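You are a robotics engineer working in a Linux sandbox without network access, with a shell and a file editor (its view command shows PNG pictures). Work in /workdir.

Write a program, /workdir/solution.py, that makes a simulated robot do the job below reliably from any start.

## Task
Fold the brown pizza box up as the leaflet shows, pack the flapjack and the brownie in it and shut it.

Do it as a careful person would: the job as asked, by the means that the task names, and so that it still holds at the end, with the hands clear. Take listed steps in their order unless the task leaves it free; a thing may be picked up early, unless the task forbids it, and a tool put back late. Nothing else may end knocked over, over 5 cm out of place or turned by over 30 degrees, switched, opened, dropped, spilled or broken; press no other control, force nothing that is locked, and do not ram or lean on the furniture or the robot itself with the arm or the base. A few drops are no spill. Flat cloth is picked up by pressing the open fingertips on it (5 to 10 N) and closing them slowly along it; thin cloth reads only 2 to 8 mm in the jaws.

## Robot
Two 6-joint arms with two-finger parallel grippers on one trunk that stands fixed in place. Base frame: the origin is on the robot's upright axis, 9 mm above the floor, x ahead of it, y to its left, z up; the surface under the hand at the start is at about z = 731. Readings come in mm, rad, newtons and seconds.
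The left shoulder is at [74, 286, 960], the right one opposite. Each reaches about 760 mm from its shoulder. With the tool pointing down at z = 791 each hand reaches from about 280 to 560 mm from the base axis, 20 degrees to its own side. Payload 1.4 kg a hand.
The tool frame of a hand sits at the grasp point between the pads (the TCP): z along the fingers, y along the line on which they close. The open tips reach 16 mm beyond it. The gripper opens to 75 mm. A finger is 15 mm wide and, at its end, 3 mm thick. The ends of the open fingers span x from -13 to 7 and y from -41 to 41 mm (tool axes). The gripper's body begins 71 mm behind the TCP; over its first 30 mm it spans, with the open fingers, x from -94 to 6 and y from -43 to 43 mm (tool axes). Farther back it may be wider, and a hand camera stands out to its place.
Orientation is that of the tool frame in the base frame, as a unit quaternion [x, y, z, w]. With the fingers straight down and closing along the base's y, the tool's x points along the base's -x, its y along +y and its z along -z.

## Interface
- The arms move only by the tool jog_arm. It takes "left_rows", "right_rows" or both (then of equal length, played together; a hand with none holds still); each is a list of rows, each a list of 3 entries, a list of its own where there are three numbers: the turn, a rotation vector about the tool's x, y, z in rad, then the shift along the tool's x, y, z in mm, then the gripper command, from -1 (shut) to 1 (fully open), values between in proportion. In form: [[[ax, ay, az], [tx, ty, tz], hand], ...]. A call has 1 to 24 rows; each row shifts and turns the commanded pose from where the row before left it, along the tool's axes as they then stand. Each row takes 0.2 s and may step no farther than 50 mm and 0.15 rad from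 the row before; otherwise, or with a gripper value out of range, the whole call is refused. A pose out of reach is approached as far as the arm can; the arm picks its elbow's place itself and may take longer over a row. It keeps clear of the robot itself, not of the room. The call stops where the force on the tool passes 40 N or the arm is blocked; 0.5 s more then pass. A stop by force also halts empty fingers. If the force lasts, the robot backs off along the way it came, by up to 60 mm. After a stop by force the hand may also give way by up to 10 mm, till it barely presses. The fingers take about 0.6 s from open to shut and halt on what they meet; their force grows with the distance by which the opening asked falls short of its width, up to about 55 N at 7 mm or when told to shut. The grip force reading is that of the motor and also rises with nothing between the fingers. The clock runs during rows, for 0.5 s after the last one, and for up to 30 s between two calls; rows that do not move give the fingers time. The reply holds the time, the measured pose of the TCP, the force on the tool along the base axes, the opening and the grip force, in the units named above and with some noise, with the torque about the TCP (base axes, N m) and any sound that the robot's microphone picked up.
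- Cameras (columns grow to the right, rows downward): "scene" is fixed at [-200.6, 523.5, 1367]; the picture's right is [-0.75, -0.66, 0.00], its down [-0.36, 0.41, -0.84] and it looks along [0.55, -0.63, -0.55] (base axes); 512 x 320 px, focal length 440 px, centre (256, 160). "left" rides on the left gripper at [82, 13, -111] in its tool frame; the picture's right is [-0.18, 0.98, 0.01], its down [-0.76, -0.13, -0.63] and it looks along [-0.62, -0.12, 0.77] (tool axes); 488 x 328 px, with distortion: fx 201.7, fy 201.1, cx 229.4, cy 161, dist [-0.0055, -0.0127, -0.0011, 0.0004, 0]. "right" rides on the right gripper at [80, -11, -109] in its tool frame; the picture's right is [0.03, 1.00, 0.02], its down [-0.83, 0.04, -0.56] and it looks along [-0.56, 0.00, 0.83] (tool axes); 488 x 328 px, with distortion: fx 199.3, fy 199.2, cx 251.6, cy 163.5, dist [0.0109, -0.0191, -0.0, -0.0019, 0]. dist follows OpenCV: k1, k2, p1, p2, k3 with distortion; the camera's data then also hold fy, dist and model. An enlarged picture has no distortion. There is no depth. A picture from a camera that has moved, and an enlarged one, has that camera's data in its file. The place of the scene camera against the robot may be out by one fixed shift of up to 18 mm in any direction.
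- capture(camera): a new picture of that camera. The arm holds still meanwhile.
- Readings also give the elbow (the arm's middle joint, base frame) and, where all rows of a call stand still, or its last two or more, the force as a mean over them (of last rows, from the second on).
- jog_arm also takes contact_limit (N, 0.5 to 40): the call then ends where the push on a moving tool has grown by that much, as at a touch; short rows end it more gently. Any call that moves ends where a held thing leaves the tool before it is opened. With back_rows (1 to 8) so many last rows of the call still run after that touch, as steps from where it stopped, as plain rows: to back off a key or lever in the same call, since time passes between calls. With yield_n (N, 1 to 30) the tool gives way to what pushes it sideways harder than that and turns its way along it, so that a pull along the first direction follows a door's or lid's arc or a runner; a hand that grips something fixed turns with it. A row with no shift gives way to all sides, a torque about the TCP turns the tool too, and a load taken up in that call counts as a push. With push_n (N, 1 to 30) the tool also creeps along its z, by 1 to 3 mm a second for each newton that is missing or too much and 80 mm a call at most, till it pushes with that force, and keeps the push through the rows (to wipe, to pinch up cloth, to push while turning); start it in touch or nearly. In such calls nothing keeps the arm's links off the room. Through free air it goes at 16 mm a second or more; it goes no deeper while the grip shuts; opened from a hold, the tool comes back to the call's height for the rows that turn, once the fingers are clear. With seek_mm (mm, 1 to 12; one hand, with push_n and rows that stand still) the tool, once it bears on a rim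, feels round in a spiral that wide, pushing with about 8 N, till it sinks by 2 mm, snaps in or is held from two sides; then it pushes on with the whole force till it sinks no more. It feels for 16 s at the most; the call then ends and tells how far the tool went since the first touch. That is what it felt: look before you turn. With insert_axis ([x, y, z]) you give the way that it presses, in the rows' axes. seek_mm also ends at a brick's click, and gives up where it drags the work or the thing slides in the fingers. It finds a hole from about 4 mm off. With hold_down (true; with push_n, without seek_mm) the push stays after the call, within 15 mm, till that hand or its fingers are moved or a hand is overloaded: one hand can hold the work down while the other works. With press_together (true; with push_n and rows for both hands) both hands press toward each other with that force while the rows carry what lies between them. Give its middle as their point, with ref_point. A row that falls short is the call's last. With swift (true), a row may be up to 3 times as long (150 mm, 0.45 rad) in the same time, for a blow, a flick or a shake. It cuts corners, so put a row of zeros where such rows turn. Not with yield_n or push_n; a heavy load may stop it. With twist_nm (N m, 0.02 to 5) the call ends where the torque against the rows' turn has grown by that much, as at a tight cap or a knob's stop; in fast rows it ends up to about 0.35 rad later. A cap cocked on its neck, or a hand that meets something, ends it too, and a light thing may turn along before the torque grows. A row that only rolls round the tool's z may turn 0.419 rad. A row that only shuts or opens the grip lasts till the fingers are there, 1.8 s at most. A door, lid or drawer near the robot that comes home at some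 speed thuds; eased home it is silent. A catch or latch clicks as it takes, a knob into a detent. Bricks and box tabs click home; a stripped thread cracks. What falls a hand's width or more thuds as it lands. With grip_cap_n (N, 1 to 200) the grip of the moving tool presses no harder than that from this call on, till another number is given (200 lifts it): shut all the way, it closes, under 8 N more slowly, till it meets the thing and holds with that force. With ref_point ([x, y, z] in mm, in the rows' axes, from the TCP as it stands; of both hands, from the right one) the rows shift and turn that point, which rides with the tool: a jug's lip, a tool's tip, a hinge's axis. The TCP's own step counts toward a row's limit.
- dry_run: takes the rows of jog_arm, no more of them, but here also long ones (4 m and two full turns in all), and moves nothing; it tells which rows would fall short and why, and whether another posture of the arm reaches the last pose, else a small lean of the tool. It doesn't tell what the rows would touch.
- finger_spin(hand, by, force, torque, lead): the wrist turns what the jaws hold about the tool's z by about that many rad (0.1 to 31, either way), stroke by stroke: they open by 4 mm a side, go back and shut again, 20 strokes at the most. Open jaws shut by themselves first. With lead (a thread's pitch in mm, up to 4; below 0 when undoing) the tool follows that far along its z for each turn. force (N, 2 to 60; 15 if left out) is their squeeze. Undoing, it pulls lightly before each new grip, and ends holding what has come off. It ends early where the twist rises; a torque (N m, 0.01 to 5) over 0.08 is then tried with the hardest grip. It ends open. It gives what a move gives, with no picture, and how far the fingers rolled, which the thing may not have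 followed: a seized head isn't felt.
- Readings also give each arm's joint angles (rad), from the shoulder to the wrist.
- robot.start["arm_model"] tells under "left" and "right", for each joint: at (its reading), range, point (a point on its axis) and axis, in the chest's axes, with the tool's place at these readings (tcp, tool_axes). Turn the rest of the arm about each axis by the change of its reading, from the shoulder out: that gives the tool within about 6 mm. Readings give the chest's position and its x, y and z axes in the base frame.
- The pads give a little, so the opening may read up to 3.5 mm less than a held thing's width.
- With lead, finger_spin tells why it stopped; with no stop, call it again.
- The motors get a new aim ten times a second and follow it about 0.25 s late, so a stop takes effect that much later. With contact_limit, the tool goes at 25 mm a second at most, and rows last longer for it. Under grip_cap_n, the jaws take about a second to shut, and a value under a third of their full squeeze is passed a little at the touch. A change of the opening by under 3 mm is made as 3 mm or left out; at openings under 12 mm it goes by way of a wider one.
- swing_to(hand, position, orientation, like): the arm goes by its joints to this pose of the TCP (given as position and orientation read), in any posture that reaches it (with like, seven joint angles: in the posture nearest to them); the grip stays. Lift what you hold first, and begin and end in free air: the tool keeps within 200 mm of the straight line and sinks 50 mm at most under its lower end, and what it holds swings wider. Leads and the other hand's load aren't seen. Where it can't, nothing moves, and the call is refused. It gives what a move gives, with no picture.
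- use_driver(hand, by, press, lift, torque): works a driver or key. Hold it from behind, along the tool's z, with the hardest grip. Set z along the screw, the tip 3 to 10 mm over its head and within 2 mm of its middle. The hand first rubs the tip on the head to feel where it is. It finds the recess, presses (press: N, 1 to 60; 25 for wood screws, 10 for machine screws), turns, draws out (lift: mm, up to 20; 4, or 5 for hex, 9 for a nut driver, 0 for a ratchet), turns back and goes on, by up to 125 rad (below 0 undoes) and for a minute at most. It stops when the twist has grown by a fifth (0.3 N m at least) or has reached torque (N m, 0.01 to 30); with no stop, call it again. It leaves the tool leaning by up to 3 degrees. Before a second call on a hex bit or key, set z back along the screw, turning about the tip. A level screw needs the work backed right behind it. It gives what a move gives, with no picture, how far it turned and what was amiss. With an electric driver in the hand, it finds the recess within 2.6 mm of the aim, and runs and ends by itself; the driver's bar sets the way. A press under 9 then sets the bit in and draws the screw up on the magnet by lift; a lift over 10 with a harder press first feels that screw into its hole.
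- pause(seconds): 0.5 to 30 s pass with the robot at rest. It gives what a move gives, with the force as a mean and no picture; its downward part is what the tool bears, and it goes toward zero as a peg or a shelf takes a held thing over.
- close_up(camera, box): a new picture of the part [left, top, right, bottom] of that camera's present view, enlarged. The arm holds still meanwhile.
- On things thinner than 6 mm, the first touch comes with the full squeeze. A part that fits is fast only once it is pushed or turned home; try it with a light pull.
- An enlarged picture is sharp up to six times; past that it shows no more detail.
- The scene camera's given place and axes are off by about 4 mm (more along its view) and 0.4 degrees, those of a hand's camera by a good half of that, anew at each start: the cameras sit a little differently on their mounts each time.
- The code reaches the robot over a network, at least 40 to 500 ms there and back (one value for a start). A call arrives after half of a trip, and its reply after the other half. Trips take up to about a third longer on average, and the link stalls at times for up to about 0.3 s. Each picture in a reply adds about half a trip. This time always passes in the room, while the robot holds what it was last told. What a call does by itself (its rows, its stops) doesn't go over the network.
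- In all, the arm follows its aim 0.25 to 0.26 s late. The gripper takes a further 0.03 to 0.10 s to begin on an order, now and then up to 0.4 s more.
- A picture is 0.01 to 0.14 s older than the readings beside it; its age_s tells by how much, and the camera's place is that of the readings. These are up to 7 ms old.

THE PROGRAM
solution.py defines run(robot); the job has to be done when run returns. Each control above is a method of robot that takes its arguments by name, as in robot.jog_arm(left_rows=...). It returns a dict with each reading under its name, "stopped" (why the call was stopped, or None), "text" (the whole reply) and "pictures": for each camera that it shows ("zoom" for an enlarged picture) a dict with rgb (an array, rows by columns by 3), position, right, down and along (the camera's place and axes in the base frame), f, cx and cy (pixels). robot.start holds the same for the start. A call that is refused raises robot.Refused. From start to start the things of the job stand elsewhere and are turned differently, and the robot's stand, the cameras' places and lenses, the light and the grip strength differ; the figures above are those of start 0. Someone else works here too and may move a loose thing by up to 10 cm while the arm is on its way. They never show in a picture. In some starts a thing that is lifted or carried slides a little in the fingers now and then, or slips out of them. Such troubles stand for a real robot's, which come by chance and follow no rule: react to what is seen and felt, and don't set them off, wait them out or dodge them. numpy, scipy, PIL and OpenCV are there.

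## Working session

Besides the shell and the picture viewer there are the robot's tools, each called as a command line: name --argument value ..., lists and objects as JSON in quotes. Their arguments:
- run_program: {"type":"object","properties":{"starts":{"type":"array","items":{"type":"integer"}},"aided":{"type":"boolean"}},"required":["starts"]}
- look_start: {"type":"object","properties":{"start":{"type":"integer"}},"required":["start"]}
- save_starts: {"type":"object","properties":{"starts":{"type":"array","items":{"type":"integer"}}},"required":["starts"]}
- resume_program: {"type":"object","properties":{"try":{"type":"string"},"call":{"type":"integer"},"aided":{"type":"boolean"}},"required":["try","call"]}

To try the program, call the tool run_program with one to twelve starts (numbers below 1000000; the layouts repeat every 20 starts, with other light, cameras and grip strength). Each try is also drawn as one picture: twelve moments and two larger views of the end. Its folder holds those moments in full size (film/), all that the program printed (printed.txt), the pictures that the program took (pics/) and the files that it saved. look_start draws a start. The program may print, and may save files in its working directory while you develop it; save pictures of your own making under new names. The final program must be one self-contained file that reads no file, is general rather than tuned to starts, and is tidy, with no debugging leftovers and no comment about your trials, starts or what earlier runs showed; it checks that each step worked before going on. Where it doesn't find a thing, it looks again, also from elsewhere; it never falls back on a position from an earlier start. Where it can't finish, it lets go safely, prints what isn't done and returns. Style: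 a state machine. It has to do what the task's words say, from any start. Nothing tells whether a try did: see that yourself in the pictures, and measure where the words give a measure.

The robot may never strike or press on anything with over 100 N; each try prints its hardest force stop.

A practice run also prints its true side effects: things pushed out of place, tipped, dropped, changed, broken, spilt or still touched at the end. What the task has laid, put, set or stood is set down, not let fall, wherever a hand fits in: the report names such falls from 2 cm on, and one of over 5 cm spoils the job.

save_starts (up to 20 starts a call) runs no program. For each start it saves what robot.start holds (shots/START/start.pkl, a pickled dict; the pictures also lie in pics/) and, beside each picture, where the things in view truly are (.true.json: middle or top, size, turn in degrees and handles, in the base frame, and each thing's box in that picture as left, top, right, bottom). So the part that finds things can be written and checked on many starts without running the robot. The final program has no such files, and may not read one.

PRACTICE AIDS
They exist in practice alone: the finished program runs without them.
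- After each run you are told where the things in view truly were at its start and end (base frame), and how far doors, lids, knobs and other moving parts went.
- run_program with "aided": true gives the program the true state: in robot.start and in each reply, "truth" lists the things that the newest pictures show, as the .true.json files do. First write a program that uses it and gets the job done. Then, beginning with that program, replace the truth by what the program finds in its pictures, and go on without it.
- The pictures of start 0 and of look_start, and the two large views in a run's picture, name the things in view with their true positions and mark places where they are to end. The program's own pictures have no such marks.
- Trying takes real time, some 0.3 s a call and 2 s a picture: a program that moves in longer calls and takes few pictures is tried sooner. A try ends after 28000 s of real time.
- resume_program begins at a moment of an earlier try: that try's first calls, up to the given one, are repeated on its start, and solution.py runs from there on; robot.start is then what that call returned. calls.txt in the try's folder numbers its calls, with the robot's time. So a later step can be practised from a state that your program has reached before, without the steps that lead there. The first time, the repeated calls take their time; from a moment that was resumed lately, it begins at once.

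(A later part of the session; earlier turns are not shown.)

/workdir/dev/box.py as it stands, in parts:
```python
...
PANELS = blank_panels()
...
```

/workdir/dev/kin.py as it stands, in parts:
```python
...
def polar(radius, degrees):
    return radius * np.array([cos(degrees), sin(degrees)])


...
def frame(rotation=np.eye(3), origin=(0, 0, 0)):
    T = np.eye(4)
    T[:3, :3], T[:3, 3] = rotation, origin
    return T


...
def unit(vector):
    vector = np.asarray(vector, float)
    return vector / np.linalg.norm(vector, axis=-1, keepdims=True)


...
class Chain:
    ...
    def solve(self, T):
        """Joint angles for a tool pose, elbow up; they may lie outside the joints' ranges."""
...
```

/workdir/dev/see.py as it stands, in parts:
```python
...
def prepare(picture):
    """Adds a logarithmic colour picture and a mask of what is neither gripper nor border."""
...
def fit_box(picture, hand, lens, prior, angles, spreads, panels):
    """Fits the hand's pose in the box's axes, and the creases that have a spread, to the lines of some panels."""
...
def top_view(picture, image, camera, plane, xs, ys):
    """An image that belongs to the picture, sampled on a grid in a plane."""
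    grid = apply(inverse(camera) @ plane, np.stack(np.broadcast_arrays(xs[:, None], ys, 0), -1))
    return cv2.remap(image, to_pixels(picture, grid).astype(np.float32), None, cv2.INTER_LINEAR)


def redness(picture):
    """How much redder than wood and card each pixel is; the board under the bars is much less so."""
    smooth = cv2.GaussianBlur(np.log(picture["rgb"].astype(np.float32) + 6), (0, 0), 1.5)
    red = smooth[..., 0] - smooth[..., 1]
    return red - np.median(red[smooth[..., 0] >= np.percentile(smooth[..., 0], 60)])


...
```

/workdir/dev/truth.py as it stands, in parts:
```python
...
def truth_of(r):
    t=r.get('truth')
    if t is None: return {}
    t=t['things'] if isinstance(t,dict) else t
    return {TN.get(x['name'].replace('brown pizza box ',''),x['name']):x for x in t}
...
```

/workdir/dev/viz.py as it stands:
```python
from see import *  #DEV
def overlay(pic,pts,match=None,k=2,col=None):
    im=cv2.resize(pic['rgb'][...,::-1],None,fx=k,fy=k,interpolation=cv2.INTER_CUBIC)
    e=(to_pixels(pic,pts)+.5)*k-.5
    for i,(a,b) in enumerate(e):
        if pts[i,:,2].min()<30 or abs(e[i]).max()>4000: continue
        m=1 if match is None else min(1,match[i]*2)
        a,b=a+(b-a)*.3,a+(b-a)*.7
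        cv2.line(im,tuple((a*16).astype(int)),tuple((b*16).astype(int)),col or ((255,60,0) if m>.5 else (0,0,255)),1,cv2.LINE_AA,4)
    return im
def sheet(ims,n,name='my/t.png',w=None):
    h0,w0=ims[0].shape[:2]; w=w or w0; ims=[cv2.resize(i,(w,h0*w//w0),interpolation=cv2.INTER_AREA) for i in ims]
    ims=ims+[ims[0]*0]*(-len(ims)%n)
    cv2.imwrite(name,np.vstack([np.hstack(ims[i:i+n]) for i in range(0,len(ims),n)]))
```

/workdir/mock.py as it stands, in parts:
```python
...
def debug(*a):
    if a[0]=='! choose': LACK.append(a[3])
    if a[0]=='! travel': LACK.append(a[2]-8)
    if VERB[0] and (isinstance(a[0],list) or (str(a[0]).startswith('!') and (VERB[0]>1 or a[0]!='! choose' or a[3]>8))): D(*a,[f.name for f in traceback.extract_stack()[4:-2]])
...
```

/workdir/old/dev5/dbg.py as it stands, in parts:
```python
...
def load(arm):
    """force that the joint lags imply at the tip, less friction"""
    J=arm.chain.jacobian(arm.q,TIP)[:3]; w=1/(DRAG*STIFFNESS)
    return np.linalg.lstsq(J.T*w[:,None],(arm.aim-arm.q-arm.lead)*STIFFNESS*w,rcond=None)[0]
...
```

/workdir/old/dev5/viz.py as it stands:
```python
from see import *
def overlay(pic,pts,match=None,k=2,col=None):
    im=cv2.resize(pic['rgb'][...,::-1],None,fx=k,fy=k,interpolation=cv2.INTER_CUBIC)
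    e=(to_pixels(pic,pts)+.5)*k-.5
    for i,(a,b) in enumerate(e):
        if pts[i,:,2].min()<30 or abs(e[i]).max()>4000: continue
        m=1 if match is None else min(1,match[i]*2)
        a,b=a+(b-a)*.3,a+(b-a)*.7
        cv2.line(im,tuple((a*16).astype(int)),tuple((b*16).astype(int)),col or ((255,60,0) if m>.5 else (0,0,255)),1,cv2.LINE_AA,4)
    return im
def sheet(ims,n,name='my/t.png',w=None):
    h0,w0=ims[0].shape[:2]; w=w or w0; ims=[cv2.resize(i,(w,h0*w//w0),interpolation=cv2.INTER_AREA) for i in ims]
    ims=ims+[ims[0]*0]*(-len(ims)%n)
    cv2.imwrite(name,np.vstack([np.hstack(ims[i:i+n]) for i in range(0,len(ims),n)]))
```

run_program --starts '[1,4,10]' --aided true

```text
start 1: the program ran to its end; ended at 50 s after 22 calls; force stops 0; side effects: the hand isn't clear of bake box; picture: runs/050_start1/film.png
truly, at the start (base frame, mm): brown pizza box middle [350.0, -151.0, 739.0], turned -157.0 degrees; flapjack middle [328.0, 160.0, 757.0], turned 92.0 degrees; brown pizza box inside top [350.0, -153.0, 740.0], turned -157.0 degrees; brownie middle [411.0, 185.0, 757.0], turned -68.0 degrees; brown pizza box back wall middle [395.0, -258.0, 739.0], turned to -0.0 degrees (shut 90.0, open 0.0); brown pizza box right side middle [248.0, -194.0, 739.0], turned to 0.0 degrees (shut 90.0, open 0.0); brown pizza box right back ear middle [293.0, -300.0, 739.0], turned to 0.0 degrees (shut 90.0, open 0.0); tray bake board middle [363.0, 171.0, 742.0], turned -95.0 degrees; brown pizza box left side middle [452.0, -108.0, 739.0], turned to 0.0 degrees (shut 90.0, open 0.0); brown pizza box left back ear middle [496.0, -214.0, 739.0], turned to 0.0 degrees (shut 90.0, open 0.0); brown pizza box front wall middle [304.0, -44.0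, 739.0], turned to -0.0 degrees (shut 90.0, open 0.0); brown pizza box right front ear middle [202.0, -86.0, 739.0], turned to -0.0 degrees (shut 90.0, open 0.0); brown pizza box wall top middle [294.0, -19.0, 739.0], turned to -0.0 degrees (shut 90.0, open 0.0); brown pizza box lid middle [438.0, -359.0, 739.0], turned to 0.0 degrees (shut 90.0, open 0.0); brown pizza box inner wall middle [283.0, 6.0, 739.0], turned to 0.0 degrees (shut 90.0, open 0.0); brown pizza box right lid wing middle [347.0, -402.0, 739.0], turned to 0.0 degrees (shut 90.0, open 0.0)
truly, at the end (base frame, mm): brown pizza box middle [347.0, -191.0, 739.0], turned -157.0 degrees; flapjack middle [328.0, 160.0, 757.0], turned 92.0 degrees; brown pizza box inside top [348.0, -192.0, 740.0], turned -157.0 degrees; brownie middle [411.0, 185.0, 757.0], turned -68.0 degrees; brown pizza box right back ear middle [291.0, -340.0, 739.0], turned to 0.0 degrees (shut 90.0, open 0.0); brown pizza box right side middle [245.0, -234.0, 739.0], turned to 0.0 degrees (shut 90.0, open 0.0); brown pizza box back wall middle [393.0, -297.0, 739.0], turned to 0.0 degrees (shut 90.0, open 0.0); brown pizza box right lid wing middle [345.0, -441.0, 739.0], turned to 0.0 degrees (shut 90.0, open 0.0); brown pizza box lid middle [437.0, -398.0, 739.0], turned to -0.0 degrees (shut 90.0, open 0.0); brown pizza box left back ear middle [494.0, -253.0, 739.0], turned to 0.0 degrees (shut 90.0, open 0.0); brown pizza box left side middle [449.0, -147.0, 739.0], turned to 0.0 degrees (shut 90.0, open 0.0); brown pizza box right front ear middle [199.0, -127.0, 739.0], turned to 0.0 degrees (shut 90.0, open 0.0); brown pizza box front wall middle [301.0, -84.0, 739.0], turned to -0.0 degrees (shut 90.0, open 0.0);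 brown pizza box wall top middle [290.0, -59.0, 739.0], turned to 0.0 degrees (shut 90.0, open 0.0); brown pizza box left lid wing middle [530.0, -362.0, 739.0], turned to 0.0 degrees (shut 90.0, open 0.0); brown pizza box inner wall middle [280.0, -34.0, 739.0], turned to 0.0 degrees (shut 90.0, open 0.0)
truly, parts that move: brown pizza box back wall turns from 90 (shut) to 0 (open) degrees: -0 at the start, -0 to -0 on the way, 0 at the end; brown pizza box right side turns from 90 (shut) to 0 (open) degrees: 0 at the start, 0 to 0 on the way, 0 at the end; brown pizza box right back ear turns from 90 (shut) to 0 (open) degrees: 0 at the start, 0 to 0 on the way, 0 at the end; brown pizza box left side turns from 90 (shut) to 0 (open) degrees: 0 at the start, 0 to 0 on the way, 0 at the end; brown pizza box left back ear turns from 90 (shut) to 0 (open) degrees: 0 at the start, 0 to 0 on the way, 0 at the end; brown pizza box front wall turns from 90 (shut) to 0 (open) degrees: -0 at the start, -0 to -0 on the way, -0 at the end; brown pizza box right front ear turns from 90 (shut) to 0 (open) degrees: -0 at the start, -0 to -0 on the way, 0 at the end; brown pizza box wall top turns from 90 (shut) to 0 (open) degrees: -0 at the start, -0 to -0 on the way, 0 at the end
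While trying to find the box and the board: a move was cut short: out of reach
While trying to find the box and the board: a move was cut short: out of reach
While trying to find the box and the board: a move was cut short: out of reach

start 4: the program ran to its end; ended at 291 s after 123 calls; force stops 0; side effects: none; picture: runs/050_start4/film.png
truly, at the start (base frame, mm): brown pizza box middle [326.0, -105.0, 747.0], turned -172.0 degrees; flapjack middle [279.0, 164.0, 765.0], turned 104.0 degrees; brown pizza box inside top [327.0, -107.0, 749.0], turned -172.0 degrees; brownie middle [369.0, 189.0, 765.0], turned 129.0 degrees; tray bake board middle [317.0, 191.0, 750.0], turned -80.0 degrees; brown pizza box right side middle [217.0, -120.0, 747.0], turned to 0.0 degrees (shut 90.0, open 0.0); brown pizza box inner wall middle [303.0, 64.0, 747.0], turned to 0.0 degrees (shut 90.0, open 0.0); brown pizza box right front ear middle [201.0, -4.0, 747.0], turned to -0.0 degrees (shut 90.0, open 0.0); brown pizza box front wall middle [310.0, 10.0, 747.0], turned to -0.0 degrees (shut 90.0, open 0.0); brown pizza box wall top middle [307.0, 37.0, 747.0], turned to -0.0 degrees (shut 90.0, open 0.0); brown pizza box left front ear middle [420.0, 27.0, 747.0], turned to -0.0 degrees (shut 90.0, open 0.0); brown pizza box right back ear middle [233.0, -234.0, 747.0], turned to 0.0 degrees (shut 90.0, open 0.0); brown pizza box back wall middle [342.0, -220.0, 747.0], turned to -0.0 degrees (shut 90.0, open 0.0); brown pizza box left side middle [436.0, -90.0, 747.0], turned to 0.0 degrees (shut 90.0, open 0.0); brown pizza box left back ear middle [452.0, -204.0, 747.0], turned to 0.0 degrees (shut 90.0, open 0.0); brown pizza box right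 lid wing middle [258.0, -346.0, 747.0], turned to 0.0 degrees (shut 90.0, open 0.0)
truly, at the end (base frame, mm): brown pizza box middle [351.0, -138.0, 747.0], turned -175.0 degrees; flapjack middle [385.0, -135.0, 759.0], turned 95.0 degrees; brown pizza box inside top [351.0, -140.0, 749.0], turned -175.0 degrees; brownie middle [317.0, -144.0, 759.0], turned 95.0 degrees; brown pizza box lid middle [371.0, -364.0, 747.0], turned to -0.0 degrees (shut 90.0, open 0.0); brown pizza box back wall middle [361.0, -254.0, 747.0], turned to 0.0 degrees (shut 90.0, open 0.0); brown pizza box right lid wing middle [271.0, -376.0, 747.0], turned to 0.0 degrees (shut 90.0, open 0.0); brown pizza box right back ear middle [251.0, -263.0, 747.0], turned to 0.0 degrees (shut 90.0, open 0.0); brown pizza box left lid wing middle [472.0, -358.0, 747.0], turned to 0.0 degrees (shut 90.0, open 0.0); tray bake board middle [317.0, 191.0, 750.0], turned -80.0 degrees; brown pizza box lid flap middle [381.0, -469.0, 747.0], turned to 0.0 degrees (shut 90.0, open 0.0); brown pizza box left back ear middle [471.0, -243.0, 747.0], turned to 0.0 degrees (shut 90.0, open 0.0); brown pizza box right side middle [241.0, -148.0, 747.0], turned to 0.0 degrees (shut 90.0, open 0.0); brown pizza box left side middle [461.0, -128.0, 747.0], turned to 0.0 degrees (shut 90.0, open 0.0); box leaflet middle [664.0, -407.0, 878.0], turned -93.0 degrees; brown pizza box inner wall middle [336.0, 31.0, 747.0], turned to 0.0 degrees (shut 90.0, open 0.0)
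truly, parts that move: brown pizza box right side turns from 90 (shut) to 0 (open) degrees: 0 at the start, 0 to 0 on the way, 0 at the end; brown pizza box inner wall turns from 90 (shut) to 0 (open) degrees: 0 at the start, 0 to 0 on the way, 0 at the end; brown pizza box right front ear turns from 90 (shut) to 0 (open) degrees: -0 at the start, -0 to -0 on the way, 0 at the end; brown pizza box front wall turns from 90 (shut) to 0 (open) degrees: -0 at the start, -0 to 0.1 on the way, 0.1 at the end; brown pizza box wall top turns from 90 (shut) to 0 (open) degrees: -0 at the start, -0 to -0 on the way, 0 at the end; brown pizza box left front ear turns from 90 (shut) to 0 (open) degrees: -0 at the start, -0 to -0 on the way, 0 at the end; brown pizza box right back ear turns from 90 (shut) to 0 (open) degrees: 0 at the start, 0 to 0 on the way, 0 at the end; brown pizza box back wall turns from 90 (shut) to 0 (open) degrees: -0 at the start, -0 to -0 on the way, 0 at the end
The box is folded, packed and shut.

start 10: the program ran to its end; ended at 358 s after 140 calls; force stops 0; side effects: bb board was pushed out of place; picture: runs/050_start10/film.png
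truly, at the start (base frame, mm): brown pizza box middle [321.0, -159.0, 742.0], turned 173.0 degrees; flapjack middle [280.0, 139.0, 761.0], turned 86.0 degrees; brown pizza box inside top [320.0, -161.0, 744.0], turned 173.0 degrees; brownie middle [376.0, 116.0, 761.0], turned -88.0 degrees; tray bake board middle [325.0, 150.0, 746.0], turned -107.0 degrees; brown pizza box back wall middle [307.0, -274.0, 742.0], turned to -0.0 degrees (shut 90.0, open 0.0); brown pizza box left side middle [431.0, -173.0, 742.0], turned to 0.0 degrees (shut 90.0, open 0.0); brown pizza box left back ear middle [417.0, -287.0, 742.0], turned to 0.0 degrees (shut 90.0, open 0.0); brown pizza box inner wall middle [341.0, 10.0, 742.0], turned to 0.0 degrees (shut 90.0, open 0.0); brown pizza box right side middle [211.0, -146.0, 742.0], turned to 0.0 degrees (shut 90.0, open 0.0); brown pizza box right back ear middle [197.0, -260.0, 742.0], turned to 0.0 degrees (shut 90.0, open 0.0); brown pizza box wall top middle [338.0, -17.0, 742.0], turned to -0.0 degrees (shut 90.0, open 0.0); brown pizza box front wall middle [335.0, -44.0, 742.0], turned to -0.0 degrees (shut 90.0, open 0.0); brown pizza box lid middle [294.0, -384.0, 742.0], turned to 0.0 degrees (shut 90.0, open 0.0); brown pizza box right front ear middle [225.0, -29.0, 742.0], turned to -0.0 degrees (shut 90.0, open 0.0); brown pizza box left lid wing middle [393.0, -399.0, 742.0], turned to 0.0 degrees (shut 90.0, open 0.0)
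truly, at the end (base frame, mm): brown pizza box middle [372.0, -117.0, 742.0], turned 174.0 degrees; flapjack middle [404.0, -120.0, 754.0], turned 84.0 degrees; brown pizza box inside top [372.0, -119.0, 744.0], turned 174.0 degrees; brownie middle [338.0, -115.0, 754.0], turned -97.0 degrees; brown pizza box lid middle [347.0, -342.0, 742.0], turned to -0.0 degrees (shut 90.0, open 0.0); brown pizza box back wall middle [359.0, -232.0, 742.0], turned to 0.0 degrees (shut 90.0, open 0.0); brown pizza box right lid wing middle [246.0, -334.0, 742.0], turned to 0.0 degrees (shut 90.0, open 0.0); brown pizza box left lid wing middle [446.0, -356.0, 742.0], turned to 0.0 degrees (shut 90.0, open 0.0); brown pizza box lid flap middle [335.0, -447.0, 742.0], turned to 0.0 degrees (shut 90.0, open 0.0); tray bake board middle [305.0, 208.0, 746.0], turned -103.0 degrees; brown pizza box right back ear middle [249.0, -219.0, 742.0], turned to 0.0 degrees (shut 90.0, open 0.0); brown pizza box left back ear middle [469.0, -244.0, 742.0], turned to 0.0 degrees (shut 90.0, open 0.0); brown pizza box right side middle [262.0, -105.0, 742.0], turned to 0.0 degrees (shut 90.0, open 0.0); brown pizza box left side middle [482.0, -129.0, 742.0], turned to 0.0 degrees (shut 90.0, open 0.0); box leaflet middle [643.0, -479.0, 874.0], turned -104.0 degrees; brown pizza box inner wall middle [391.0, 52.0, 742.0], turned to 0.0 degrees (shut 90.0, open 0.0)
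truly, parts that move: brown pizza box back wall turns from 90 (shut) to 0 (open) degrees: -0 at the start, -0 to -0 on the way, 0 at the end; brown pizza box left side turns from 90 (shut) to 0 (open) degrees: 0 at the start, 0 to 0 on the way, 0 at the end; brown pizza box left back ear turns from 90 (shut) to 0 (open) degrees: 0 at the start, 0 to 0 on the way, 0 at the end; brown pizza box inner wall turns from 90 (shut) to 0 (open) degrees: 0 at the start, 0 to 0 on the way, 0 at the end; brown pizza box right side turns from 90 (shut) to 0 (open) degrees: 0 at the start, 0 to 0 on the way, 0 at the end; brown pizza box right back ear turns from 90 (shut) to 0 (open) degrees: 0 at the start, 0 to 0 on the way, 0 at the end; brown pizza box wall top turns from 90 (shut) to 0 (open) degrees: -0 at the start, -0 to -0 on the way, -0 at the end; brown pizza box front wall turns from 90 (shut) to 0 (open) degrees: -0 at the start, -0 to -0 on the way, 0 at the end
The box is folded, packed and shut.
```

```bash
cd /workdir; cat > d.sh <<'E'
#!/bin/bash
# d.sh run [grep -v pattern] : debug lines
d=$(ls -d runs/*$1|tail -1)
grep -v "${2:-xxxx}" $d/debug.txt | tr -s ' ' | sed "s/'//g; s/front ear/fe/g; s/back ear/be/g; s/\[ /[/g; s/\. / /g; s/\.\]/]/g; s/ \]/]/g" | cut -c1-220
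E
for s in 1 4 10; do ./d.sh t$s; done; ls runs/050_start4
```

```text
[0] == survey 1 t=0
[3] look r 185/0.67 d 3.8 81.0 [336 -82 18] [14 -69 5] 
[6] look r 85/0.59 d 0.3 2.5 [348 -153 23] [1 2 0] 
[10] look r 85/0.63 d 0.6 2.2 [348 -155 23] [2 4 0] 
[10] lens right [-0.8 -0.5 3.6]
[13] look r 70/0.21 d 1.7 12.8 [348 -154 23] [-1 -37 1] 
[15] look r 61/0.48 d 1.4 20.0 [348 -154 23] [-1 -37 1] 
[15] ! travel right 11 [11, 1, 0.45, 0]
[16] ! TROUBLE a move was cut short: out of reach [survey, calibrate, next_view, travel, play, send]
[16] == survey 2 t=45
[16] ! reset left [0 0 0 0 0 0]
[18] ! TROUBLE a move was cut short: out of reach [recover, back_out, send]
[18] == survey 3 t=47
[18] ! reset left [0 0 0 0 0 0]
[20] ! TROUBLE a move was cut short: out of reach [recover, back_out, send]
[20] == survey 4 t=48
[20] ! reset left [0 0 0 0 0 0]
[22] ! TROUBLE a move was cut short: out of reach [recover, back_out, send]
[22] end t=50 wall=48 cpu=5 18:12:06
[0] == survey 1 t=0
[3] look r 186/0.51 d 10.9 70.9 [336 -66 -4] [-10 -39 12] 
[7] look r 86/0.56 d 0.5 6.8 [334 -109 7] [-7 4 1] 
[11] look r 93/0.53 d 0.2 3.9 [332 -104 8] [-6 -1 0] 
[11] lens right [-1.2 0 0.5]
[13] look r 88/0.56 d 0.2 1.0 [333 -104 8] [-6 -1 -0] 
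[17] look r 109/0.52 d 0.2 1.0 [332 -104 8] [-5 -1 -0] 
[20] look r 67/0.65 d 0.5 1.3 [332 -104 8] [-5 -2 -1] 
[23] look r 73/0.55 d 0.1 0.8 [332 -104 8] [-6 -1 -0] 
[28] look l 100/0.61 d 3.5 17.5 [332 -104 8] [-6 -1 -0] 
[32] look l 137/0.62 d 0.2 7.2 [329 -101 8] [-3 -4 -0] 
[32] lens left [-3.2 -1.6 1.7]
[35] look l 139/0.65 d 0.5 2.8 [328 -100 9] [-2 -5 -1] 
[37] look l 141/0.62 d 0.3 1.3 [330 -101 8] [-3 -4 -0] 
[40] look l 99/0.65 d 0.2 0.3 [329 -101 8] [-3 -4 -0] 
[42] look l 121/0.61 d 0.4 3.8 [329 -101 8] [-4 -1 -0] 
[46] == pack 1 t=125
[48] ! choose right ((0, -40), -90, 0, 1) 0.0
[50] look r 88/0.48 d 0.4 3.3 [329 -101 8] [-4 -1 -0] 
[55] look r 120/0.56 d 3.3 12.1 [359 -134 3] [-11 5 3] 
[55] == pack 2 t=152
[55] ! choose right ((0, -40), -90, 0, 1) 0.0
[57] look r 88/0.46 d 0.3 0.8 [352 -124 6] [-4 -5 -1] 
[62] look r 119/0.58 d 2.9 4.7 [358 -137 3] [-7 -1 2] 
[62] == pack 3 t=166
[65] bar [265 184.4 768.9] 0.97 flapjack [0.7 -3.9 0.7 -0]
[65] bar [367.1 194.7 767.8] 0.82 brownie [-3.2 -1.9 1.8 -2]
[65] ! choose left (24, 0, 0) 1.2
[67] near bar 0.92 flapjack [1.2 -3.4 3.7 -0.2]
[76] grip box [-4 -4 -0] tilt 0 tip [-57.5 328.3 10.3] err [1.2 0.7 -0.2] F [-3 2 3] w 50.4
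[89] look l 140/0.61 d 0.1 1.4 [355 -134 5] [-4 -4 -0] 
[89] == pack 4 t=216
[91] bar [367.6 195.7 767.8] 0.82 brownie [-4 -0.3 1.7 -1.4]
[93] bar [384.1 -130.2 761.3] 0.77 flapjack [-1.2 -4.6 2.2 -0.3]
[93] ! choose left (12, 0, 0) 0.4
[96] near bar 0.84 brownie [-5.3 -0.7 0.3 -0.8]
[104] grip box [-4 -4 -0] tilt 0 tip [40.5 333 14.6] err [-1.3 2.3 0.1] F [-3 1 1] w 47.6
[117] look l 138/0.61 d 0.1 0.6 [355 -135 6] [-4 -4 -0] 
[117] == pack 5 t=272
[121] bar [319.5 -140.7 761.2] 0.86 brownie [0.2 -0.8 2.3 0.1]
[121] bar [386 -130.1 760.4] 0.69 flapjack [-0.9 -2.1 3.1 0.8]
[123] end t=291 wall=290 cpu=14 18:12:05
[0] == survey 1 t=0
[3] look r 177/0.65 d 4.9 60.3 [336 -90 0] [-15 -69 -7] 
[7] look r 89/0.75 d 2.2 13.6 [311 -156 -4] [10 -4 -3] 
[11] look r 99/0.72 d 0.4 2.3 [316 -161 -7] [5 2 0] 
[11] lens right [-0.7 1.2 -1.3]
[13] look r 70/0.68 d 0.3 2.9 [316 -160 -7] [5 0 0] 
[17] look r 131/0.67 d 0.2 1.4 [315 -160 -7] [6 0 0] 
[20] look r 90/0.75 d 0.2 0.5 [315 -160 -7] [6 0 0] 
[23] look r 88/0.70 d 0.4 0.3 [315 -160 -7] [6 0 0] 
[29] look l 118/0.60 d 6.4 14.8 [315 -160 -7] [6 0 0] 
[32] look l 132/0.62 d 1.3 6.4 [318 -159 -7] [2 -1 0] 
[32] lens left [-0.8 0.2 -0.8]
[35] look l 158/0.70 d 0.6 2.3 [315 -155 -7] [6 -4 -0] 
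[38] look l 111/0.66 d 0.2 2.4 [314 -155 -6] [7 -5 -0] 
[40] look l 94/0.66 d 0.3 2.9 [315 -155 -7] [6 -4 -0] 
[43] look l 122/0.63 d 0.2 4.0 [315 -156 -7] [5 -1 -0] 
[47] == pack 1 t=137
[48] ! choose right ((0, -40), -90, 0, 1) 0.0
[50] look r 122/0.62 d 0.3 3.9 [315 -155 -7] [6 -1 -1] 
[55] look r 159/0.75 d 5.2 4.1 [362 -111 -2] [1 -9 -5] 
[55] == pack 2 t=165
[55] ! choose right ((0, -40), -90, 0, -1) 0.0
[58] look r 107/0.66 d 0.3 1.4 [356 -116 -7] [6 -4 -0] 
[63] look r 100/0.67 d 3.8 2.5 [362 -111 -2] [7 -5 -4] 
[63] == pack 3 t=187
[63] ! choose right ((0, -40), -90, 0, -1) 0.0
[65] look r 104/0.66 d 0.3 1.5 [363 -111 -6] [6 -5 -0] 
[70] look r 99/0.65 d 4.1 1.5 [366 -113 -2] [6 -4 -4] 
[70] == pack 4 t=203
[73] bar [250.5 196.7 767.7] 0.77 flapjack [0.9 -1.9 2.8 -0.1]
[73] bar [346.1 182.8 766.7] 0.75 brownie [1 -4.5 3.8 -0.4]
[73] ! choose left (24, 0, 0) 1.2
[75] near bar 0.8 flapjack [1.3 -1.3 2.6 -0.3]
[88] grip box [5 -4 -0] tilt 0 tip [-148.3 300.2 12.4] err [-1.3 2.3 -0.3] F [2 0 -1] w 50.6
[101] look l 127/0.65 d 0.3 1.1 [366 -112 -6] [6 -4 -0] 
[101] == pack 5 t=267
[103] bar [346.7 184.6 766.9] 0.78 brownie [-0.8 -4.6 3.6 -0.1]
[105] bar [397 -115.9 762] 0.87 flapjack [0.5 -1.2 1.5 0.1]
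[105] ! choose left (12, 0, 0) 0.4
[108] near bar 0.82 brownie [-1.1 -0.8 4.4 -0.2]
[121] grip box [6 -4 -0] tilt 0 tip [-48.7 299.3 10.9] err [-0.4 2 -0.6] F [2 -1 -1] w 48.2
[134] look l 125/0.61 d 0.2 1.1 [366 -112 -6] [6 -4 -0] 
[134] == pack 6 t=337
[138] bar [333.3 -111.2 759.7] 0.86 brownie [1 0.4 3.8 0]
[138] bar [394 -115.4 762] 0.81 flapjack [1.1 -5 1.5 0]
[140] end t=357 wall=380 cpu=15 18:12:06
calls.txt
debug.txt
film
film.png
log.pkl
pack_117.ck
pack_46.ck
pack_55.ck
pack_62.ck
pack_89.ck
pics
printed.txt
rec00.pkl
rec01.pkl
rec02.pkl
sn0046.jpg
sn0122.jpg
solution.py
```

```bash
cd /workdir
python3 - <<'E'
import pickle,numpy as np
L=pickle.load(open('runs/050_start1/log.pkl','rb'))
for i in (16,17,18):
    print(i,L[i][0],L[i][2]['stopped'],L[i][2]['text'][:420].replace('\n',' | '),L[i][2]['right_joint angles'],L[i][2]['right_position'])
print(L[15][2]['right_joint angles'])
E
cat > /tmp/rec.py <<'E'
import sys,pickle,glob; sys.path.insert(0,'dev')
import builtins
from viz import *
from truth import *
np.set_printoptions(precision=1,suppress=True,linewidth=200)
def recs(run,kind=None):
    for d in sorted(glob.glob('runs/'+run)):
        for f in sorted(glob.glob(d+'/rec*.pkl')):
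            for r in pickle.load(open(f,'rb')):
                if kind in (None,r['kind']): r['run']=d[5:]; prepare(r['picture']); yield r
E
python3 - <<'E'
import sys; sys.path.insert(0,'/tmp')
from rec import *
ims=[]
for r in recs('050*','board'):
    p=r['picture']; xs, ys = np.arange(170, 680, 4.0), np.arange(-120, 480, 4.0)
    red=top_view(p,redness(p),r['args'][0],frame(origin=(0,0,750)),xs,ys)
    ims+=[p['rgb'][...,::-1],cv2.cvtColor(cv2.resize(np.clip(160+red*500,0,255).astype('uint8'),(488,328)),cv2.COLOR_GRAY2BGR)]
sheet(ims,2)
E
```

```text
16 jog_arm None time_s: 44.8 | left_position: [345.1, 327.0, 1006.1] | left_orientation: [-0.049, 0.997, 0.002, 0.068] | left_wrist_force: [6.4, 0.0, 3.4] | left_torque: [0.04, 0.09, 0.15] | left_gripper_width: 75.0 | left_gripper_force: 0.0 | left_joint angles: [-0.096, 0.101, 0.0, 1.599, 1.306, 1.569, 0.002] | left_elbow: [107.1, 304.0, 1223.0] | right_position: [315.4, -267.9, 782.8] | right_orientation: [0.198, 0.918, 0.245, 0.242] | right_wrist_forc [-0.236, 0.182, 0.0, 2.786, -0.351, 1.08, 0.325] [315.4, -267.9, 782.8]
17 swing_to None time_s: 45.6 | left_position: [345.0, 326.7, 1005.6] | left_orientation: [-0.048, 0.997, 0.003, 0.067] | left_wrist_force: [-0.2, -0.1, -0.4] | left_torque: [0.01, -0.02, 0.01] | left_gripper_width: 75.0 | left_gripper_force: 0.0 | left_joint angles: [-0.094, 0.103, 0.0, 1.6, 1.304, 1.571, 0.003] | left_elbow: [107.1, 304.0, 1223.0] | right_position: [315.3, -268.3, 782.6] | right_orientation: [0.195, 0.918, 0.245, 0.243] | right_wrist_fo [-0.236, 0.182, 0.0, 2.786, -0.351, 1.08, 0.318] [315.3, -268.3, 782.6]
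18 jog_arm None time_s: 46.6 | left_position: [345.0, 326.7, 1005.6] | left_orientation: [-0.048, 0.997, 0.003, 0.067] | left_wrist_force: [-0.3, 0.3, -0.3] | left_torque: [-0.03, -0.04, 0.02] | left_gripper_width: 75.0 | left_gripper_force: 0.0 | left_joint angles: [-0.094, 0.103, 0.0, 1.6, 1.304, 1.571, 0.003] | left_elbow: [107.1, 304.0, 1223.0] | right_position: [315.3, -268.3, 782.6] | right_orientation: [0.195, 0.918, 0.245, 0.243] | right_wrist_fo [-0.236, 0.182, 0.0, 2.786, -0.351, 1.08, 0.318] [315.3, -268.3, 782.6]Traceback (most recent call last):
  File "<stdin>", line 5, in <module>
KeyError: 'right_joint angles'
```

View /workdir/my/t.png

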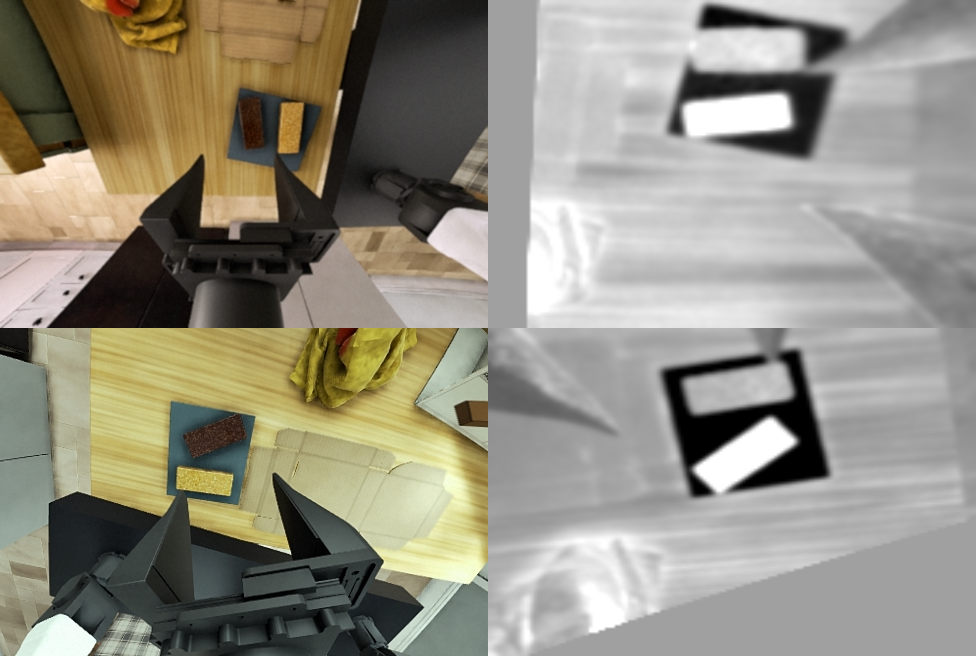

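```bash
cd /workdir && python3 - <<'E'
import pickle,sys,re; sys.path.insert(0,'dev')
from truth import *
L=pickle.load(open('runs/050_start10/log.pkl','rb')); last=None
for i,(n,k,r) in enumerate(L[:48]):
    t=truth_of(r); b=t.get('tray bake board',{}).get('centre')
    if 'left_position' in r or b!=last: print(i,n,r.get('time_s'),b,r.get('left_position'),r.get('right_position'))
    last=b
L=pickle.load(open('runs/050_start1/log.pkl','rb'))
for i in (16,18): print([l for l in L[i][2]['text'].split('\n') if 'reach' in l])
for i in range(8,16): print(i,L[i][0],truth_of(L[i][2]).get('floor',{}).get('centre'),L[i][2].get('right_position'),L[i][2].get('right_joint angles'))
E
```

```text
0 start 0.0 [325.0, 150.0, 746.0] [311.5, 117.9, 951.6] [331.4, -212.3, 950.6]
1 jog_arm 3.6 None [347.4, 330.8, 1009.5] [331.5, -212.4, 950.6]
2 jog_arm 7.8 [325.0, 150.0, 746.0] [347.4, 330.8, 1009.5] [216.0, -235.6, 984.7]
4 jog_arm 17.2 [325.0, 150.0, 746.0] [347.4, 330.8, 1009.5] [314.4, -40.2, 884.7]
5 jog_arm 18.3 [325.0, 150.0, 746.0] [347.4, 330.8, 1009.5] [314.6, -39.9, 885.0]
8 jog_arm 25.5 None [347.4, 330.8, 1009.5] [333.0, -270.1, 890.6]
9 jog_arm 30.4 [325.0, 150.0, 746.0] [347.4, 330.8, 1009.5] [288.5, -386.1, 885.9]
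12 jog_arm 37.5 None [347.4, 330.8, 1009.5] [310.4, -153.4, 793.9]
14 jog_arm 44.4 None [347.4, 330.8, 1009.5] [277.9, -209.3, 870.6]
15 jog_arm 50.2 [325.0, 150.0, 746.0] [347.4, 330.8, 1009.5] [294.9, -339.2, 833.3]
16 jog_arm 52.5 [325.0, 150.0, 746.0] [347.4, 330.8, 1009.5] [299.2, -340.5, 823.8]
18 jog_arm 59.1 [325.0, 150.0, 746.0] [347.4, 330.9, 1009.5] [363.4, -63.6, 814.1]
19 jog_arm 60.3 [325.0, 150.0, 746.0] [347.4, 330.8, 1009.5] [363.3, -63.7, 814.1]
21 jog_arm 67.0 [325.0, 150.0, 746.0] [347.4, 330.8, 1009.5] [300.5, -91.8, 825.0]
22 jog_arm 68.6 [325.0, 150.0, 746.0] [347.4, 330.9, 1009.5] [300.2, -91.3, 824.3]
24 jog_arm 75.1 [325.0, 150.0, 746.0] [347.4, 330.8, 1009.5] [351.7, -323.1, 996.1]
25 jog_arm 77.0 [325.0, 150.0, 746.0] [347.4, 330.9, 1009.5] [345.0, -329.3, 1003.4]
26 jog_arm 83.0 None [243.2, -271.9, 859.7] [344.5, -329.2, 1003.7]
27 jog_arm 84.5 None [243.2, -272.0, 859.8] [344.5, -329.2, 1003.7]
30 jog_arm 91.7 [325.0, 150.0, 746.0] [300.4, 17.5, 836.6] [344.5, -329.2, 1003.7]
33 jog_arm 99.1 [325.0, 150.0, 746.0] [304.0, -29.6, 847.1] [344.5, -329.2, 1003.7]
34 jog_arm 104.8 [325.0, 150.0, 746.0] [311.6, -90.2, 828.9] [344.5, -329.2, 1003.7]
36 jog_arm 111.6 [325.0, 150.0, 746.0] [326.8, -56.4, 822.2] [344.5, -329.2, 1003.7]
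37 jog_arm 115.7 [325.0, 150.0, 746.0] [374.8, -74.4, 818.7] [344.5, -329.2, 1003.7]
39 jog_arm 120.8 None [328.5, -288.6, 811.8] [344.5, -329.2, 1003.7]
41 jog_arm 127.4 [303.0, 203.0, 746.0] [334.0, -22.7, 801.1] [344.5, -329.2, 1003.7]
42 jog_arm 128.9 [303.0, 204.0, 746.0] [334.5, -21.4, 801.7] [344.5, -329.2, 1003.7]
44 jog_arm 135.4 [305.0, 208.0, 746.0] [395.3, 192.7, 1012.8] [344.5, -329.2, 1003.7]
45 jog_arm 137.2 [305.0, 208.0, 746.0] [390.4, 196.1, 1016.1] [344.5, -329.2, 1003.7]
["right hand out of reach, approached as far as the arm can: row 17 (row 17: the arm would meet the robot's body; short by 3.0 mm and 0.07 rad)"]
["right hand out of reach, approached as far as the arm can: row 2 (row 2: the arm would meet the robot's body; short by 11.0 mm and 0.017 rad)"]
8 jog_arm [350.0, -151.0, 739.0] [289.9, -61.8, 886.0] [1.018, 0.456, 0.0, 1.703, 1.103, 1.772, -1.038]
9 close_up [350.0, -151.0, 739.0] None None
10 capture [350.0, -151.0, 739.0] None None
11 jog_arm [350.0, -151.0, 739.0] [356.1, -203.0, 767.4] [0.175, 0.449, 0.0, 2.231, 0.239, 1.365, 0.244]
12 jog_arm [347.0, -191.0, 739.0] [365.2, -368.8, 802.9] [-0.658, 0.417, 0.0, 2.756, -0.632, 0.953, 1.562]
13 capture [347.0, -191.0, 739.0] None None
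14 jog_arm [347.0, -191.0, 739.0] [334.9, -256.7, 804.4] [-0.356, 0.325, 0.0, 2.81, -0.496, 0.904, 1.325]
15 capture [347.0, -191.0, 739.0] None None
```

```bash
cd /workdir && cat > /tmp/ff.py <<'E'
import sys; sys.path.insert(0,'/tmp')
from rec import *
import see
rng=np.random.default_rng(1)
def stat(r,T):
    p=r['picture']; _,lens,prior,angles,former,rigid=r['args']
    f=fit_box(p,T,lens,prior,angles,{},list(PANELS)); pts,m,_=p['drawn'][-1]
    d=unit((pts[:,1]-pts[:,0])@(T@lens)[:3,:3].T); w=d[:,:2]**2
    return f.match.mean(),((w*m[:,None]).sum(0)/w.sum(0)).min(),f.shift@np.linalg.solve(prior,f.shift),(m>.3).mean()
A=[];B=[]
for r in recs('050_start[14]*','box'):
    if r['call']<7 or (r['run'].endswith('t1') and r['call']>12): continue
    T=r['args'][0]; A.append(stat(r,T))
    for k in range(4):
        a=rng.uniform(0,360) if k<2 else 90*rng.integers(4); d=rng.uniform(15,100)
        B.append(stat(r,frame(origin=[*polar(d,a),0])@T)+(d,r['call']))
np.set_printoptions(precision=2)
A=np.array(A);B=np.array(B)
print(np.percentile(A,[0,5,50,95,100],axis=0)); print(np.percentile(B,[5,50,90,95,100],axis=0)); print(B[np.argsort(-B[:,1])[:12]])
E
time python3 /tmp/ff.py
```

```text
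[[0.46 0.33 0.06 0.65]
 [0.52 0.43 0.2  0.75]
 [0.63 0.57 0.96 0.88]
 [0.75 0.69 5.43 0.96]
 [0.75 0.73 5.66 0.97]]
[[  0.15   0.06   0.72   0.17  19.78   9.25]
 [  0.28   0.17   3.87   0.38  56.38  37.  ]
 [  0.48   0.38   9.46   0.61  88.21  79.5 ]
 [  0.6    0.55  10.55   0.82  96.85 105.  ]
 [  0.67   0.61  25.19   0.97  99.67 134.  ]]
[[ 0.61  0.61  5.66  0.86 15.6  32.  ]
 [ 0.61  0.6   3.92  0.97 52.98 28.  ]
 [ 0.61  0.59  1.08  0.95 17.25 28.  ]
 [ 0.61  0.59  3.68  0.96 45.83 28.  ]
 [ 0.61  0.58  2.13  0.83 21.93 29.  ]
 [ 0.6   0.58  2.42  0.81 31.26 29.  ]
 [ 0.59  0.57  2.99  0.81 31.29 29.  ]
 [ 0.59  0.56  9.96  0.81 73.08 29.  ]
 [ 0.67  0.54  6.9   0.86 25.94 63.  ]
 [ 0.61  0.53  7.71  0.89 20.26 89.  ]
 [ 0.66  0.51 10.08  0.86 32.28 70.  ]
 [ 0.57  0.48  3.81  0.78 21.96 62.  ]]
real	0m19.995s
user	0m39.057s
sys	0m0.199s
```

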